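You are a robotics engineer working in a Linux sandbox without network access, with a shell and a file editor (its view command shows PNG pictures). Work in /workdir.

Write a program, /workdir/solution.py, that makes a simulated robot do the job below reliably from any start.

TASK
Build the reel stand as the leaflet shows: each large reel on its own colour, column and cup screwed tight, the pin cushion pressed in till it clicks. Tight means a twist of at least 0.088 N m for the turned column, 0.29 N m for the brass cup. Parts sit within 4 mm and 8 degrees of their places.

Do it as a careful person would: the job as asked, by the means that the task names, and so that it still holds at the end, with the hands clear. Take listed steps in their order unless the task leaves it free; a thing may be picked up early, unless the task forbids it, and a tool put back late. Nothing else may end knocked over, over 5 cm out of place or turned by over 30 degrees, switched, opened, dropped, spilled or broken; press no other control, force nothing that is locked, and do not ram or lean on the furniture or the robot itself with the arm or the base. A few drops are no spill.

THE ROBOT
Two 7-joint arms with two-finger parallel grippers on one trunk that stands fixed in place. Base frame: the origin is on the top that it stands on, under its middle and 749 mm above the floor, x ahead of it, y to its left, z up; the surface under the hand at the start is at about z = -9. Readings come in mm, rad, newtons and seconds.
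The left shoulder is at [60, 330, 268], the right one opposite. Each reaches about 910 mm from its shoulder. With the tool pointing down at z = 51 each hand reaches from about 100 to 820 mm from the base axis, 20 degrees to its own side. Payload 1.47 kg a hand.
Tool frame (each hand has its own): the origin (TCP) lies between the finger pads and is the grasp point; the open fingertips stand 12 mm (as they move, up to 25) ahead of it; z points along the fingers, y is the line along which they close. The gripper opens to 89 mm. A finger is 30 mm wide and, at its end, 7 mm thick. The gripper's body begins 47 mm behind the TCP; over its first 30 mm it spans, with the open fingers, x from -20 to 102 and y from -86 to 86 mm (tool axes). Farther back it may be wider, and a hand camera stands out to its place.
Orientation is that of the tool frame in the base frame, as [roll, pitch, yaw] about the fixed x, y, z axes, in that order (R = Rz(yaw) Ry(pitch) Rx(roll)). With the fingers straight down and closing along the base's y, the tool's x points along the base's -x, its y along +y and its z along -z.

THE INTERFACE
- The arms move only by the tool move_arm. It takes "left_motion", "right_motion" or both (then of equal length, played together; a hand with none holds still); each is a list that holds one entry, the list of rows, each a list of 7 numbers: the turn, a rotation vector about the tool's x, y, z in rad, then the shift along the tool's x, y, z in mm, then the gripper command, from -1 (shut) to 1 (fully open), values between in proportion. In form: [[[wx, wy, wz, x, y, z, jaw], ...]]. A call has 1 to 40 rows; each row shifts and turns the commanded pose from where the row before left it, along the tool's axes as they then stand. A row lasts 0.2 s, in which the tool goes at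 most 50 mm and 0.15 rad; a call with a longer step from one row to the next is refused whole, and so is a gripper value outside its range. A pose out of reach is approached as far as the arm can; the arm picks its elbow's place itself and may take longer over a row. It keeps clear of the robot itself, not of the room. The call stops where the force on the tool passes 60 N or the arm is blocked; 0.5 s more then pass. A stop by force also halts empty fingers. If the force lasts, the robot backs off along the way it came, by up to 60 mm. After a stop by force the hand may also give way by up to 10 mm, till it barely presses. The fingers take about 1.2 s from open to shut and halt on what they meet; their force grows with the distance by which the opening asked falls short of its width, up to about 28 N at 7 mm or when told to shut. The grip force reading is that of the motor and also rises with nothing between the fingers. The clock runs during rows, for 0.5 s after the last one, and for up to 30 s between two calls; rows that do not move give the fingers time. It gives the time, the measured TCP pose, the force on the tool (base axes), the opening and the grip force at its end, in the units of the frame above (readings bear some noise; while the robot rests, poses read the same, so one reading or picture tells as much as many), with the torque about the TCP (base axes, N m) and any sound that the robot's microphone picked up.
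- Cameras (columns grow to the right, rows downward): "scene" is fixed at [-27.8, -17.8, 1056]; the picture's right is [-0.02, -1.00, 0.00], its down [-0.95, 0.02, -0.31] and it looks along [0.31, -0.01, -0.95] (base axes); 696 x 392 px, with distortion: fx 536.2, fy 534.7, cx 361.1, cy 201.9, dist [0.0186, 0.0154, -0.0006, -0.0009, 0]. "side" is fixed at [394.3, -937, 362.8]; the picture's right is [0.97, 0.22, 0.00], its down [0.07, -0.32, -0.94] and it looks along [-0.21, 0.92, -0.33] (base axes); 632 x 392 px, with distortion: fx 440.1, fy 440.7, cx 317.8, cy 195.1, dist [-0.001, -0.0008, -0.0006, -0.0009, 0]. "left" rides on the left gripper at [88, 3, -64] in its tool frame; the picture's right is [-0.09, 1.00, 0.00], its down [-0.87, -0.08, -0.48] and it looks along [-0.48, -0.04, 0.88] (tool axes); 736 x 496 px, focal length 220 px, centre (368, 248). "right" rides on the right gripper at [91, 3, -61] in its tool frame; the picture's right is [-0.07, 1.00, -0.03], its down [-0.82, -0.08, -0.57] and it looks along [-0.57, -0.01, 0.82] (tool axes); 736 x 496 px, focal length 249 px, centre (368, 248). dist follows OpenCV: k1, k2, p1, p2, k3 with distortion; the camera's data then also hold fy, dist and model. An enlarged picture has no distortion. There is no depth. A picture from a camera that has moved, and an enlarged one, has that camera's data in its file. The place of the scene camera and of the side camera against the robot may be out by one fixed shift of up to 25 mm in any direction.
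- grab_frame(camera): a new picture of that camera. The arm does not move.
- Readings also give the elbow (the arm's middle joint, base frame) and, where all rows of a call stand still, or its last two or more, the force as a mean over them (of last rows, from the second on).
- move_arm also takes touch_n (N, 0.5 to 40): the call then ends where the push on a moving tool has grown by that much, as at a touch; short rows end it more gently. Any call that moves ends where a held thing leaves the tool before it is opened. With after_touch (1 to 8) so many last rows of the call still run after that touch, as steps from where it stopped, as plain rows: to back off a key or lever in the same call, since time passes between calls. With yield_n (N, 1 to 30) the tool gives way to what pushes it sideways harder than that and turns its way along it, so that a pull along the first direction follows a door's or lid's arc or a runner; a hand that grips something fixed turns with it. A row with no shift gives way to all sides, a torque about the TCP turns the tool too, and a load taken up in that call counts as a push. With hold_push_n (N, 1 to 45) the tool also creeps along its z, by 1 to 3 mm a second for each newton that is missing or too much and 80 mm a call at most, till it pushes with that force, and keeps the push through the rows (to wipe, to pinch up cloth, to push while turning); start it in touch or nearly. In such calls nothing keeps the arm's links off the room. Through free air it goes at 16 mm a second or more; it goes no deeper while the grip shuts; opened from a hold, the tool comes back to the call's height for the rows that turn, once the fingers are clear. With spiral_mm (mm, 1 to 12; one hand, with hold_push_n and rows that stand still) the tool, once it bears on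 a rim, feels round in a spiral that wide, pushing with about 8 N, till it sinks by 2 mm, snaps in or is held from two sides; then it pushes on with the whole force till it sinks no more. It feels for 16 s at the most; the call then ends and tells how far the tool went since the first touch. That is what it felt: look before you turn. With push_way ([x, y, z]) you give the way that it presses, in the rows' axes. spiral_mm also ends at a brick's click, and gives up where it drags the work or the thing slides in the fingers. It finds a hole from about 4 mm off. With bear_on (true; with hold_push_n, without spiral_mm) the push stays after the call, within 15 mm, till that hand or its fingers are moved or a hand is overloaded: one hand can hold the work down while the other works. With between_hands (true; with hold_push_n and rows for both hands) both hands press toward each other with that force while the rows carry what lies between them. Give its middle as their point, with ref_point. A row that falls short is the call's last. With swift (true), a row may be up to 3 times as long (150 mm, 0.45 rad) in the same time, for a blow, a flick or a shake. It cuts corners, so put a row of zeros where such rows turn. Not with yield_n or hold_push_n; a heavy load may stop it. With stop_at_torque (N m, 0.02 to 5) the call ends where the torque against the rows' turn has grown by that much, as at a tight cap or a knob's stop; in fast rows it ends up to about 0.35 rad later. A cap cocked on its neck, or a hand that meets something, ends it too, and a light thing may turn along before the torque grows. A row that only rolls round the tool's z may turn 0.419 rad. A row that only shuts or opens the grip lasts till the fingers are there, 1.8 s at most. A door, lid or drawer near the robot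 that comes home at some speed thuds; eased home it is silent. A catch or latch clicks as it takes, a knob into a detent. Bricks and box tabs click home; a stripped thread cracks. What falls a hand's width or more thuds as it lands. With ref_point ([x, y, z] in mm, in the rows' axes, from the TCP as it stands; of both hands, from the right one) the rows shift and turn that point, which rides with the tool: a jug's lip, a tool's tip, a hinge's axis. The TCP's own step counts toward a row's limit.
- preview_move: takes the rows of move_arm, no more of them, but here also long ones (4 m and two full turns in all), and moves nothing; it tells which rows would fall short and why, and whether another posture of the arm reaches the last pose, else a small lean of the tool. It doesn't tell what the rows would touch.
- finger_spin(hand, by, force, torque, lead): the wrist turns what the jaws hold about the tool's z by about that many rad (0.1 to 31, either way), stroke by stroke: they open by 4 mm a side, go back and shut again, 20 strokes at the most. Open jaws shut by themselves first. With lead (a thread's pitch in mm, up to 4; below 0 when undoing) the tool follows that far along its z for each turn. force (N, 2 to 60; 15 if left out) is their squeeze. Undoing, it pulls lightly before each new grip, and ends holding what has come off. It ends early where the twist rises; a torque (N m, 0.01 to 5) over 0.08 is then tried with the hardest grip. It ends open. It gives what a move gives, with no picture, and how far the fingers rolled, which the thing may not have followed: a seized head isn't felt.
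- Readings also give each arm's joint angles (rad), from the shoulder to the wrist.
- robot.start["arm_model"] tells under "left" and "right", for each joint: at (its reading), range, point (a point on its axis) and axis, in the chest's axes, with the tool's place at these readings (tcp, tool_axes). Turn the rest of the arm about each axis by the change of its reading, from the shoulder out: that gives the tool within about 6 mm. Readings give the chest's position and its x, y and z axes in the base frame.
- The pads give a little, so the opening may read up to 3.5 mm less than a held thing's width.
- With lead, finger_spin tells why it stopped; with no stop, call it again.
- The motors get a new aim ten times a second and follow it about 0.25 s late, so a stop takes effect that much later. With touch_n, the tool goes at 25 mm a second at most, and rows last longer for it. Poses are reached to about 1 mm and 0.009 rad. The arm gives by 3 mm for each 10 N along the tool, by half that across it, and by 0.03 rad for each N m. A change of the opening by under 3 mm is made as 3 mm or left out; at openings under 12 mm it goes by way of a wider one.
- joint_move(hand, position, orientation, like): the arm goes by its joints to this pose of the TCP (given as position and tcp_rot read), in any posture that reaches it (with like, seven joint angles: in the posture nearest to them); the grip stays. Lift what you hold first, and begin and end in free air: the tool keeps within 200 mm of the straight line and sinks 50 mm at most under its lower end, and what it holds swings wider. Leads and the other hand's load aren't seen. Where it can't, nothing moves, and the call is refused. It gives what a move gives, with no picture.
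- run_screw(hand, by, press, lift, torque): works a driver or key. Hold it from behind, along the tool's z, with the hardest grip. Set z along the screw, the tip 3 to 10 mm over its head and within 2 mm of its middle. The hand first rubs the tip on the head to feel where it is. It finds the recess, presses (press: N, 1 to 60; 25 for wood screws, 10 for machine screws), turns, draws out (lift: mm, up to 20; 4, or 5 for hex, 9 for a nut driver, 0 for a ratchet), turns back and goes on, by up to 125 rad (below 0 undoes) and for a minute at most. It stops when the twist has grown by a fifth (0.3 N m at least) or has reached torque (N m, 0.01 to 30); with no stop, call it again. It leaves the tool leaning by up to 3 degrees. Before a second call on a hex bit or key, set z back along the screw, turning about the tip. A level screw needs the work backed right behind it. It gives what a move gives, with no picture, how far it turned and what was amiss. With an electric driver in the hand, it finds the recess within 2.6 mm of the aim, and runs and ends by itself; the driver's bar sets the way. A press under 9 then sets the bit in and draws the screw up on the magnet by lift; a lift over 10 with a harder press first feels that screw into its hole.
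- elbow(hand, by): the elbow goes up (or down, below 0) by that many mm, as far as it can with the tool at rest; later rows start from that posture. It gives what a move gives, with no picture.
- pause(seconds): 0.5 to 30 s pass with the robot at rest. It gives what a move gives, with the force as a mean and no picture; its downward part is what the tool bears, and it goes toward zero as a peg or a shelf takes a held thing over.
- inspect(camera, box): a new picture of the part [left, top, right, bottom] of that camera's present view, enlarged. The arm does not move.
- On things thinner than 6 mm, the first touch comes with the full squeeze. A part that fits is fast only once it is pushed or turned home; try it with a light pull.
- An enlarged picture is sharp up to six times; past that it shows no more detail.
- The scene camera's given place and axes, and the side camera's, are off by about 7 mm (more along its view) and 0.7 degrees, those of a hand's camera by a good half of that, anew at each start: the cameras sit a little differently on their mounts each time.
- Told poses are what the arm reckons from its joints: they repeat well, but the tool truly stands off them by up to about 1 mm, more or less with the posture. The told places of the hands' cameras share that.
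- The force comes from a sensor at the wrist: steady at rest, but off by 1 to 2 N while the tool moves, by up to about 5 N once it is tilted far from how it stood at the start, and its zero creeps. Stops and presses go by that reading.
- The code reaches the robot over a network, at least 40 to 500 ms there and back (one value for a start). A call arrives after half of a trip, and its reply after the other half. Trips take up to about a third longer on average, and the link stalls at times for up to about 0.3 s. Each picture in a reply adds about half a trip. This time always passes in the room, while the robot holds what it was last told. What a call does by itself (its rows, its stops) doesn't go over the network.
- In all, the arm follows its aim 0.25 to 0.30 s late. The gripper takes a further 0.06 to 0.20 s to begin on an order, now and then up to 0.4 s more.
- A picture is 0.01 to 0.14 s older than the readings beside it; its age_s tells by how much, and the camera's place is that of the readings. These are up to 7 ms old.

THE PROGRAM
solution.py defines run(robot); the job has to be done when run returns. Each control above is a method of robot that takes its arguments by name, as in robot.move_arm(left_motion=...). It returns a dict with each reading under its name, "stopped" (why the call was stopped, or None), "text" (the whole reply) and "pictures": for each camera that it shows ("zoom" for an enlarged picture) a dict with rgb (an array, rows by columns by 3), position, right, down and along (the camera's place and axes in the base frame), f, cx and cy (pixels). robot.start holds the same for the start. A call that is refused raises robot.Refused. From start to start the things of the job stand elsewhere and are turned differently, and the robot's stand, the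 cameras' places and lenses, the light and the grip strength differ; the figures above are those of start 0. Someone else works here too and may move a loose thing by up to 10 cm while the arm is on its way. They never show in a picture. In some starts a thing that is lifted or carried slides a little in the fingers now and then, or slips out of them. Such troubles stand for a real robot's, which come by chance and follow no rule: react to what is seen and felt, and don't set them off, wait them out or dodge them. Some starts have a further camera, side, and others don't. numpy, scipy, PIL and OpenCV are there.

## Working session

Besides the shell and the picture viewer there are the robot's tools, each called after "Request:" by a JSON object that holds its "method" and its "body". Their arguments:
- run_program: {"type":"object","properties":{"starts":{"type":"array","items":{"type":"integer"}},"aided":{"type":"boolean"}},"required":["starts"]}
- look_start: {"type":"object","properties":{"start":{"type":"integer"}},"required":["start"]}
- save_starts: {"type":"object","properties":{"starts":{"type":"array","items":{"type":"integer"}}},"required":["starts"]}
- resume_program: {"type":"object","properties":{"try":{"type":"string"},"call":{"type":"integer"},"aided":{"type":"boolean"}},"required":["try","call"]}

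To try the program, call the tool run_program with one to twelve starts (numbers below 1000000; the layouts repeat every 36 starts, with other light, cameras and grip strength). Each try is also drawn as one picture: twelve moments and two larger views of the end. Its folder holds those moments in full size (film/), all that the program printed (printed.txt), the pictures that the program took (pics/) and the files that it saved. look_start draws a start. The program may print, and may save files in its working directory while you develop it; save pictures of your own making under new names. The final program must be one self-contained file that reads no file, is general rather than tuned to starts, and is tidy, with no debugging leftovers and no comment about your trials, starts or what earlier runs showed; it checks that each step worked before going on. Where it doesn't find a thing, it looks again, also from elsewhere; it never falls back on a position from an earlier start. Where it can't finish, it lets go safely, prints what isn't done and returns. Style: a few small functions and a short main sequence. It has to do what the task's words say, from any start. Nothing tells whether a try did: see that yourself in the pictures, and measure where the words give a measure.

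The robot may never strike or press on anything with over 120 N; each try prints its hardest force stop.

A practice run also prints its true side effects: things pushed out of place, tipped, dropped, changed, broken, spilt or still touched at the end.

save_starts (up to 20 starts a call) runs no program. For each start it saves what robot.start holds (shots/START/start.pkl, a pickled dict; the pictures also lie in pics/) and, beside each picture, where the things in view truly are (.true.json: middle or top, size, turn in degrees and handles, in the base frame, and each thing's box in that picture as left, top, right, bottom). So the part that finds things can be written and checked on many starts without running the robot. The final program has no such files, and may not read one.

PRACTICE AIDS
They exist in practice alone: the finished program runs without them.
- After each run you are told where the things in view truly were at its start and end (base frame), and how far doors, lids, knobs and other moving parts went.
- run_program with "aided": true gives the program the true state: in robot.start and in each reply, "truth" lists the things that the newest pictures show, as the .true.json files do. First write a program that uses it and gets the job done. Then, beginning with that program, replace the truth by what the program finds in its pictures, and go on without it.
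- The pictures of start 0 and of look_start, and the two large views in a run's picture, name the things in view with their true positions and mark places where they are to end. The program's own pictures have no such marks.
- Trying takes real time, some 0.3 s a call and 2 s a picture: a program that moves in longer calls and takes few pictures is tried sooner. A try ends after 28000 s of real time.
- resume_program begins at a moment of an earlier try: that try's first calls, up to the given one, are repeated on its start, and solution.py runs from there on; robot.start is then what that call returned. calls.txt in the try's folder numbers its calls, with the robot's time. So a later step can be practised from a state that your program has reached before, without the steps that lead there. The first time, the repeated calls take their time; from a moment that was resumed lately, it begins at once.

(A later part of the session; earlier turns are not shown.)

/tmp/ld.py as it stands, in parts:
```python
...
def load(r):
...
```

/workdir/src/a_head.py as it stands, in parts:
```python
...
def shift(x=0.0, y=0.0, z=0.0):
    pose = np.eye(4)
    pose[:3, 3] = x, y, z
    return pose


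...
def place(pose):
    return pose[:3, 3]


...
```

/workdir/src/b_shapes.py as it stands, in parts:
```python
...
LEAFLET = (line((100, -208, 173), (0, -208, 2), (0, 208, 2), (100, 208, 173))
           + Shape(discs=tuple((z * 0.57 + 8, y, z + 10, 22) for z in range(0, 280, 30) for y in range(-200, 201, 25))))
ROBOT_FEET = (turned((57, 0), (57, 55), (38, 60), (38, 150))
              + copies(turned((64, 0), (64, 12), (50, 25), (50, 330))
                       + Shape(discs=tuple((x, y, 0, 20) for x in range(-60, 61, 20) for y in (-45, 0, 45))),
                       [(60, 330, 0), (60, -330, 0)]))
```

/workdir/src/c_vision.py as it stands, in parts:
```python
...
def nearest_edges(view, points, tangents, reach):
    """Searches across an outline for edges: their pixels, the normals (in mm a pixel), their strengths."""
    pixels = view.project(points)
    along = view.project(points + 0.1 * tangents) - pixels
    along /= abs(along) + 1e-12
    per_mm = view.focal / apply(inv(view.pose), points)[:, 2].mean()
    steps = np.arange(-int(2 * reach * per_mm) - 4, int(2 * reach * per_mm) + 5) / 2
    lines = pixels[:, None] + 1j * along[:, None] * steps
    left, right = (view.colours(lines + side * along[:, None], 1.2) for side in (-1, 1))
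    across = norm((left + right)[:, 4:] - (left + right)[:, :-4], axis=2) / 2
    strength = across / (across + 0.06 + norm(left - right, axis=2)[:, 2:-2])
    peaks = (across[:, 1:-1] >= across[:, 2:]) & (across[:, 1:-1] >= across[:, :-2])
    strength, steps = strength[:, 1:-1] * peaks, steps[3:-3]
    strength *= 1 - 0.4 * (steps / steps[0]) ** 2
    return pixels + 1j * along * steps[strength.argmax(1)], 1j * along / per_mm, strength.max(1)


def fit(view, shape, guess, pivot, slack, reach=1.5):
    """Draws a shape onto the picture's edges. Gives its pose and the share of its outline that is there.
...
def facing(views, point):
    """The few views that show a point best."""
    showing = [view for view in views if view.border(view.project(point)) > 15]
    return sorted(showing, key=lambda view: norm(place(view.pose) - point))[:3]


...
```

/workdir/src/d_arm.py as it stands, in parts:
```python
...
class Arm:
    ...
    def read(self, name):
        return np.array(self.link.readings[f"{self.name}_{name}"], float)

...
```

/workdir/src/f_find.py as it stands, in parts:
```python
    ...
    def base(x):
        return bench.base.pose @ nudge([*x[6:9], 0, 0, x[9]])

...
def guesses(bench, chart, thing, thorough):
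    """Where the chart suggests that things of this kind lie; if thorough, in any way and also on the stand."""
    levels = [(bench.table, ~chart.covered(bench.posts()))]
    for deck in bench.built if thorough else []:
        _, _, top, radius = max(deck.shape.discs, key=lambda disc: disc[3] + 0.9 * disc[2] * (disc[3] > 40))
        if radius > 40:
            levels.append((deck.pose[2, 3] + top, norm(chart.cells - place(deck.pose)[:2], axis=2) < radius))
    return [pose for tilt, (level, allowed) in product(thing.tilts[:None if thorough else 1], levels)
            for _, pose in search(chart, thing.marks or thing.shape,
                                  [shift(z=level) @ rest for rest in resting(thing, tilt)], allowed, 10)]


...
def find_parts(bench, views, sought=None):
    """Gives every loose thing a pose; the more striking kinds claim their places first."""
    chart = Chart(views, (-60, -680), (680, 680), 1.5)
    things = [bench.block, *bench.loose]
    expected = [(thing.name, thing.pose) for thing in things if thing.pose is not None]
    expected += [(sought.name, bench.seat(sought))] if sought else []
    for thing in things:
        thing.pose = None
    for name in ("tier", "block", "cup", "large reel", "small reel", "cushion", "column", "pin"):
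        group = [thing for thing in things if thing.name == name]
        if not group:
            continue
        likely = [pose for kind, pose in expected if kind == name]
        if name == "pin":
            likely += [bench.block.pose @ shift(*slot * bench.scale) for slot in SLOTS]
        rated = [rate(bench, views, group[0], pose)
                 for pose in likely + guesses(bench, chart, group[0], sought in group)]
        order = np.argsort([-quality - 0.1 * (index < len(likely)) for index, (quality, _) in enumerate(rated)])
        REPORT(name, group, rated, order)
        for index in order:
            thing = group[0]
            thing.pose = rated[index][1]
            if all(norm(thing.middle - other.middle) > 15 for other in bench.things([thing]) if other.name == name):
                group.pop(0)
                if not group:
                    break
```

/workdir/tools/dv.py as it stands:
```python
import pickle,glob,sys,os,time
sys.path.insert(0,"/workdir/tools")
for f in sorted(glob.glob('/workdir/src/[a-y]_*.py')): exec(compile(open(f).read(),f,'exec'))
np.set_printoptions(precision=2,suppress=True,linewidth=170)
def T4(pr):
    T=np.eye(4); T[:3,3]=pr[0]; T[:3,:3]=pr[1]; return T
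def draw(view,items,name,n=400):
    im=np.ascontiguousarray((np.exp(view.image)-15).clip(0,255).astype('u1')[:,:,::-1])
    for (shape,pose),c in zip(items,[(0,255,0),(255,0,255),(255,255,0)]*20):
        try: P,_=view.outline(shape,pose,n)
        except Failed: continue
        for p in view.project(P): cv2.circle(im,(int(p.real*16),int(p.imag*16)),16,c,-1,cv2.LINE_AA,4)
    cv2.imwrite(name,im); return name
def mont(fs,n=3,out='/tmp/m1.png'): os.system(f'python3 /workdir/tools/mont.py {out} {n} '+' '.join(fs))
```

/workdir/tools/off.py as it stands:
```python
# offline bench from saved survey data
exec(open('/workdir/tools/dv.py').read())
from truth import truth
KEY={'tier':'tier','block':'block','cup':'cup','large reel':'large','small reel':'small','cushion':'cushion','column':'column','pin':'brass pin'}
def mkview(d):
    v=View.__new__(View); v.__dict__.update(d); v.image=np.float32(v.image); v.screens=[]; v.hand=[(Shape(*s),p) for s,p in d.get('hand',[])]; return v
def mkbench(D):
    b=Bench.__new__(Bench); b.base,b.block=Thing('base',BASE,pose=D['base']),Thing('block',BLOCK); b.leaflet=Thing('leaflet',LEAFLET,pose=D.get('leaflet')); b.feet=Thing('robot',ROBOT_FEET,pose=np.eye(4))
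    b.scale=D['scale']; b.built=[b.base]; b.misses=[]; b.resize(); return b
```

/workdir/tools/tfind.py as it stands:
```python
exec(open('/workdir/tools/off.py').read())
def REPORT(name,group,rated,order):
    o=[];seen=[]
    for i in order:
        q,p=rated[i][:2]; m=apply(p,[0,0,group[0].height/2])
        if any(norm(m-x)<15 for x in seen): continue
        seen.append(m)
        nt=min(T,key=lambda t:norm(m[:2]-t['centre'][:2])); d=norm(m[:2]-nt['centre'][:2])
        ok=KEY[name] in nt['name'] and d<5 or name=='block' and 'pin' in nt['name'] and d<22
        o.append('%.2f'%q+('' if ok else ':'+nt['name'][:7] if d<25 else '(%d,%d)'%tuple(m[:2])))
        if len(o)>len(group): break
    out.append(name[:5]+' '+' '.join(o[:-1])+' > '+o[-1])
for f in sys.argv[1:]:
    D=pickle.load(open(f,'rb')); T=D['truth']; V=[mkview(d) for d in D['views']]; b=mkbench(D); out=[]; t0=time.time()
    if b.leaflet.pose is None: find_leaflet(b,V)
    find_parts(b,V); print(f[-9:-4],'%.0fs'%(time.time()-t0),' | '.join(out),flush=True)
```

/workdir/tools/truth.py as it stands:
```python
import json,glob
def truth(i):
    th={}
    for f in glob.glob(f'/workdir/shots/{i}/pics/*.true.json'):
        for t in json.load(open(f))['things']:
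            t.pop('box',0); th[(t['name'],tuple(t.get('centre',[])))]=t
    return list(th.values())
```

View /tmp/m1.png

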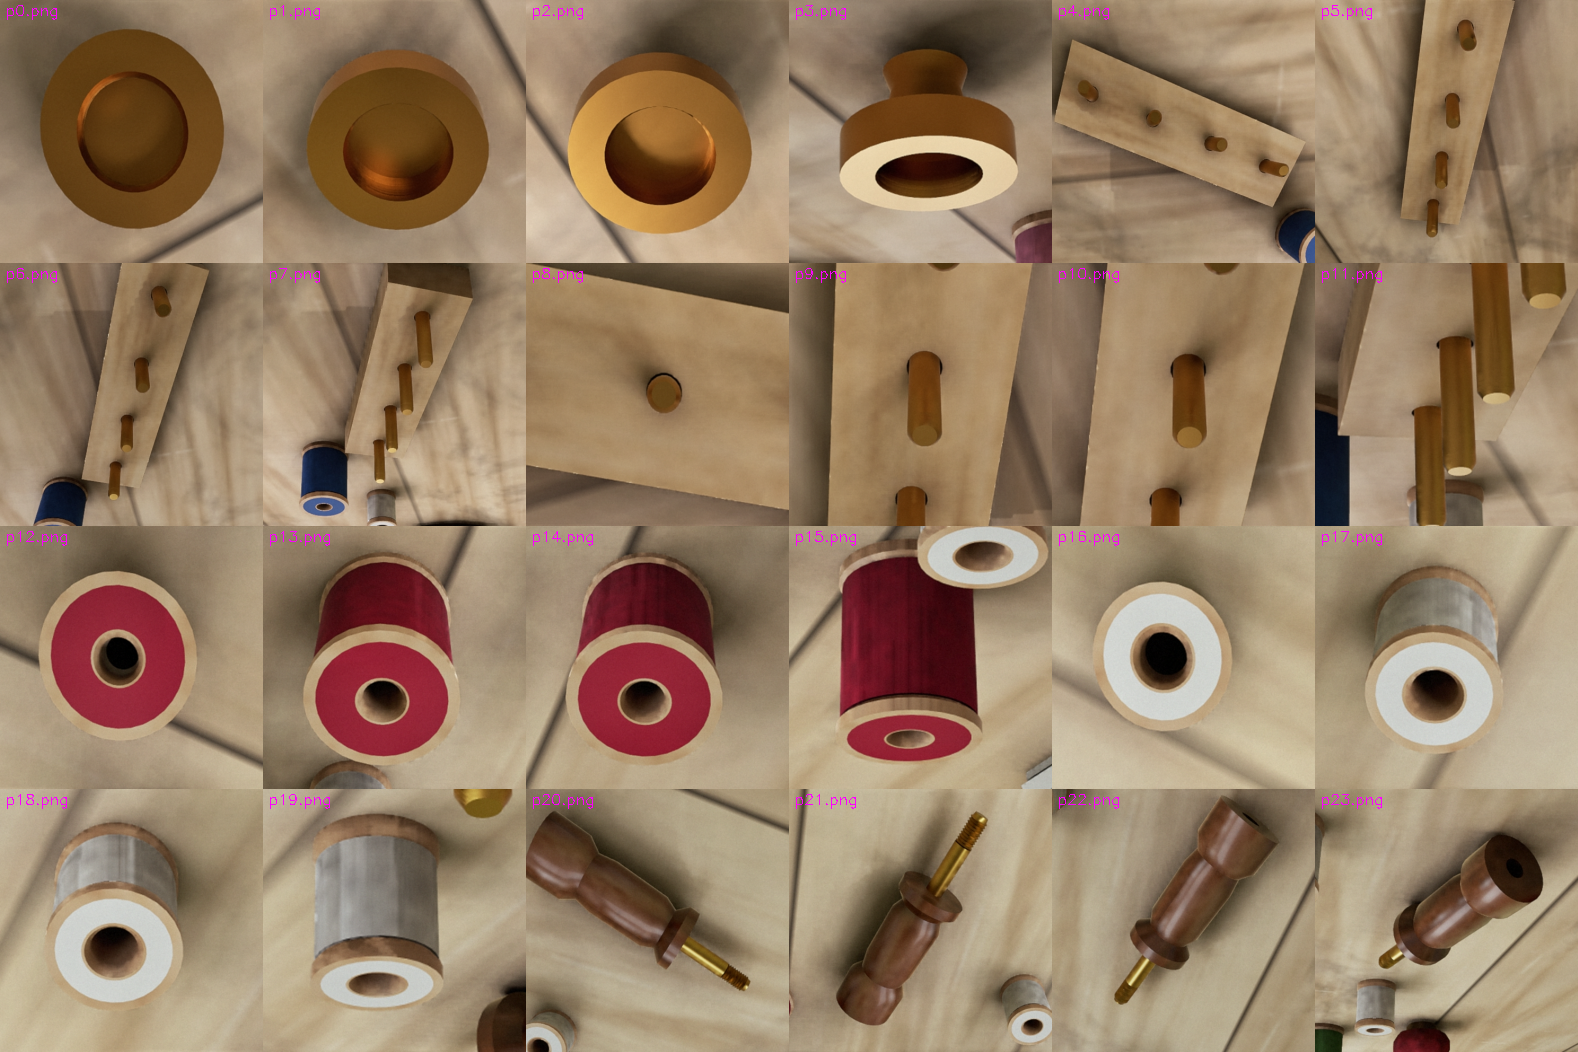

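```bash
cd /workdir && python3 - <<'E'
p='src/f_find.py'; s=open(p).read()
s=s.replace('("tier", "block", "cup", "large reel", "small reel", "cushion", "column", "pin")','("tier", "block", "cup", "column", "cushion", "large reel", "small reel", "pin")').replace("allowed, 10)","allowed, 12)")
open(p,'w').write(s)
p='src/c_vision.py'; s=open(p).read()
s=s.replace("steps = np.arange(-int(2 * reach * per_mm) - 4, int(2 * reach * per_mm) + 5) / 2","half = int(2 * reach * per_mm) + 6\n    steps = np.arange(-half, half + 1) / 2")
open(p,'w').write(s)
p='tools/tfind.py'; s=open(p).read()
s=s.replace("or name=='block'","or name in('cup','cushion') and d>25 and q>.6 or name=='block'").replace("'(%d,%d)'%tuple(m[:2])","'(%d,%d)'%tuple(m[:2]) if len(o)<len(group) else ''").replace("'%.2f'%q","'%.0f'%(100*q)")
open(p,'w').write(s)
E
cat > tools/tf <<'E'
export OMP_NUM_THREADS=1 OPENBLAS_NUM_THREADS=1; cd /workdir; printf '%s\n' "$@" | xargs -P2 -n1 python3 tools/tfind.py | sort
E
chmod +x tools/tf; tools/tf data/sv1*.pkl
```

```text
sv108 24s tier 92 > 32 | block 100 > 70 | cup 98 > 57:large p | colum 83 > 39 | cushi 72:large p > 67:large g | large 99 94 94 90 44:small w > 38 | small 79 76 75 44(-53,-384) > 42 | pin 99 99 98 95 > 73
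sv109 24s tier 95 > 26:large r | block 100 > 36 | cup 97 > 55 | colum 86 > 46 | cushi 94 > 54:large y | large 94 93 89 86 81 > 40:small w | small 90 84 81 74 > 38 | pin 98 97 97 96 > 74
sv110 25s tier 98 > 32 | block 99 > 72 | cup 96 > 55 | colum 83 > 48 | cushi 94 > 56:large b | large 90 83 81 77 64 > 44:small w | small 89 84 77 76 > 48 | pin 98 98 97 84 > 82
sv111 25s tier 90 > 32 | block 99 > 35 | cup 98 > 58 | colum 86 > 45 | cushi 100 > 61:large p | large 85 80 79 78 74 > 31 | small 82 81 77 71 > 41 | pin 97 96 96 92 > 84
sv112 29s tier 93 > 26:large g | block 99 > 78 | cup 98 > 69 | colum 88 > 51 | cushi 100 > 54:large g | large 94 81 80 60 60 > 40:small w | small 83 75 74 72 > 44 | pin 98 98 97 95 > 79
sv113 27s tier 92 > 35:upper t | block 99 > 36 | cup 99 > 54:large g | colum 86 > 47 | cushi 100 > 61:large g | large 96 94 93 91 72 > 53:small w | small 86 84 79 76 > 43 | pin 95 95 94 94 > 71
sv114 30s tier 86 > 31 | block 99 > 76 | cup 95 > 62:large b | colum 74 > 42 | cushi 100 > 60:large b | large 92 90 88 79 73 > 40:small w | small 84 82 75 68 > 44 | pin 97 96 95 94 > 77
sv115 30s tier 87 > 30:small w | block 97 > 73 | cup 92 > 59:large r | colum 77 > 46 | cushi 100 > 57:large b | large 95 86 85 83 80 > 45:small w | small 79 79 78 76 > 42 | pin 97 97 96 93 > 74
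sv116 28s tier 96 > 30 | block 80 > 78 | cup 92 > 57 | colum 82 > 40 | cushi 99 > 61:large g | large 90 88 84 82 76 > 47:small w | small 83 78 72 70 > 38 | pin 98 98 97 95 > 65
sv117 29s tier 96 > 29 | block 95 > 69 | cup 90 > 68 | colum 52:turned  > 43 | cushi 100 > 66:large y | large 92 89 82 73 68 > 48 | small 87 84 83 81 > 47 | pin 98 97 96 93 > 75
sv118 27s tier 90 > 26 | block 97 > 74 | cup 98 > 67:large g | colum 87 > 47 | cushi 100 > 68:large g | large 95 95 94 86 78 > 41:small w | small 90 88 86 79 > 48 | pin 98 96 95 95 > 71
sv119 26s tier 98 > 29 | block 100 > 66 | cup 98 > 66 | colum 83 > 50 | cushi 100 > 67:large b | large 99 98 94 91 79 > 39 | small 90 84 82 80 > 47 | pin 97 97 96 95 > 86
sv120 20s tier 94 > 28:large b | block 100 > 78 | cup 99 > 59 | colum 86 > 43 | cushi 99 > 56:large r | large 88 87 86 75 71:large b > 33:small w | small 80 80 77 65 > 51 | pin 98 98 98 96 > 71
```

```bash
cd /workdir && cat > /tmp/u3.py <<'E'
exec(open('/workdir/tools/off.py').read())
D=pickle.load(open('data/sv120.pkl','rb')); T=D['truth']; V=[mkview(d) for d in D['views']]; b=mkbench(D)
fs=[]
L=b.loose[1]; P=shift(177,418,b.table)
for i,v in enumerate(V):
    fs.append(draw(v,[(L.shape,P),(b.base.shape,b.base.pose),(LEAFLET,b.leaflet.pose),(ROBOT_FEET,np.eye(4))],f'/tmp/s{i}.png',150))
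for v in facing(V,place(P)): print(V.index(v),[x if np.ndim(x)==0 else place(x) for x in fit(v,L.shape,P,P,(2,2,0,0,0,.05))])
print([t['centre'] for t in T if 'blue' in t['name']])
mont(fs[:4]+fs[4:6],2)
E
python3 /tmp/u3.py
```

```text
0 [array([179.07, 417.99,  -0.05]), np.float64(0.84)]
[[177.0, 418.0, 23.0]]
```

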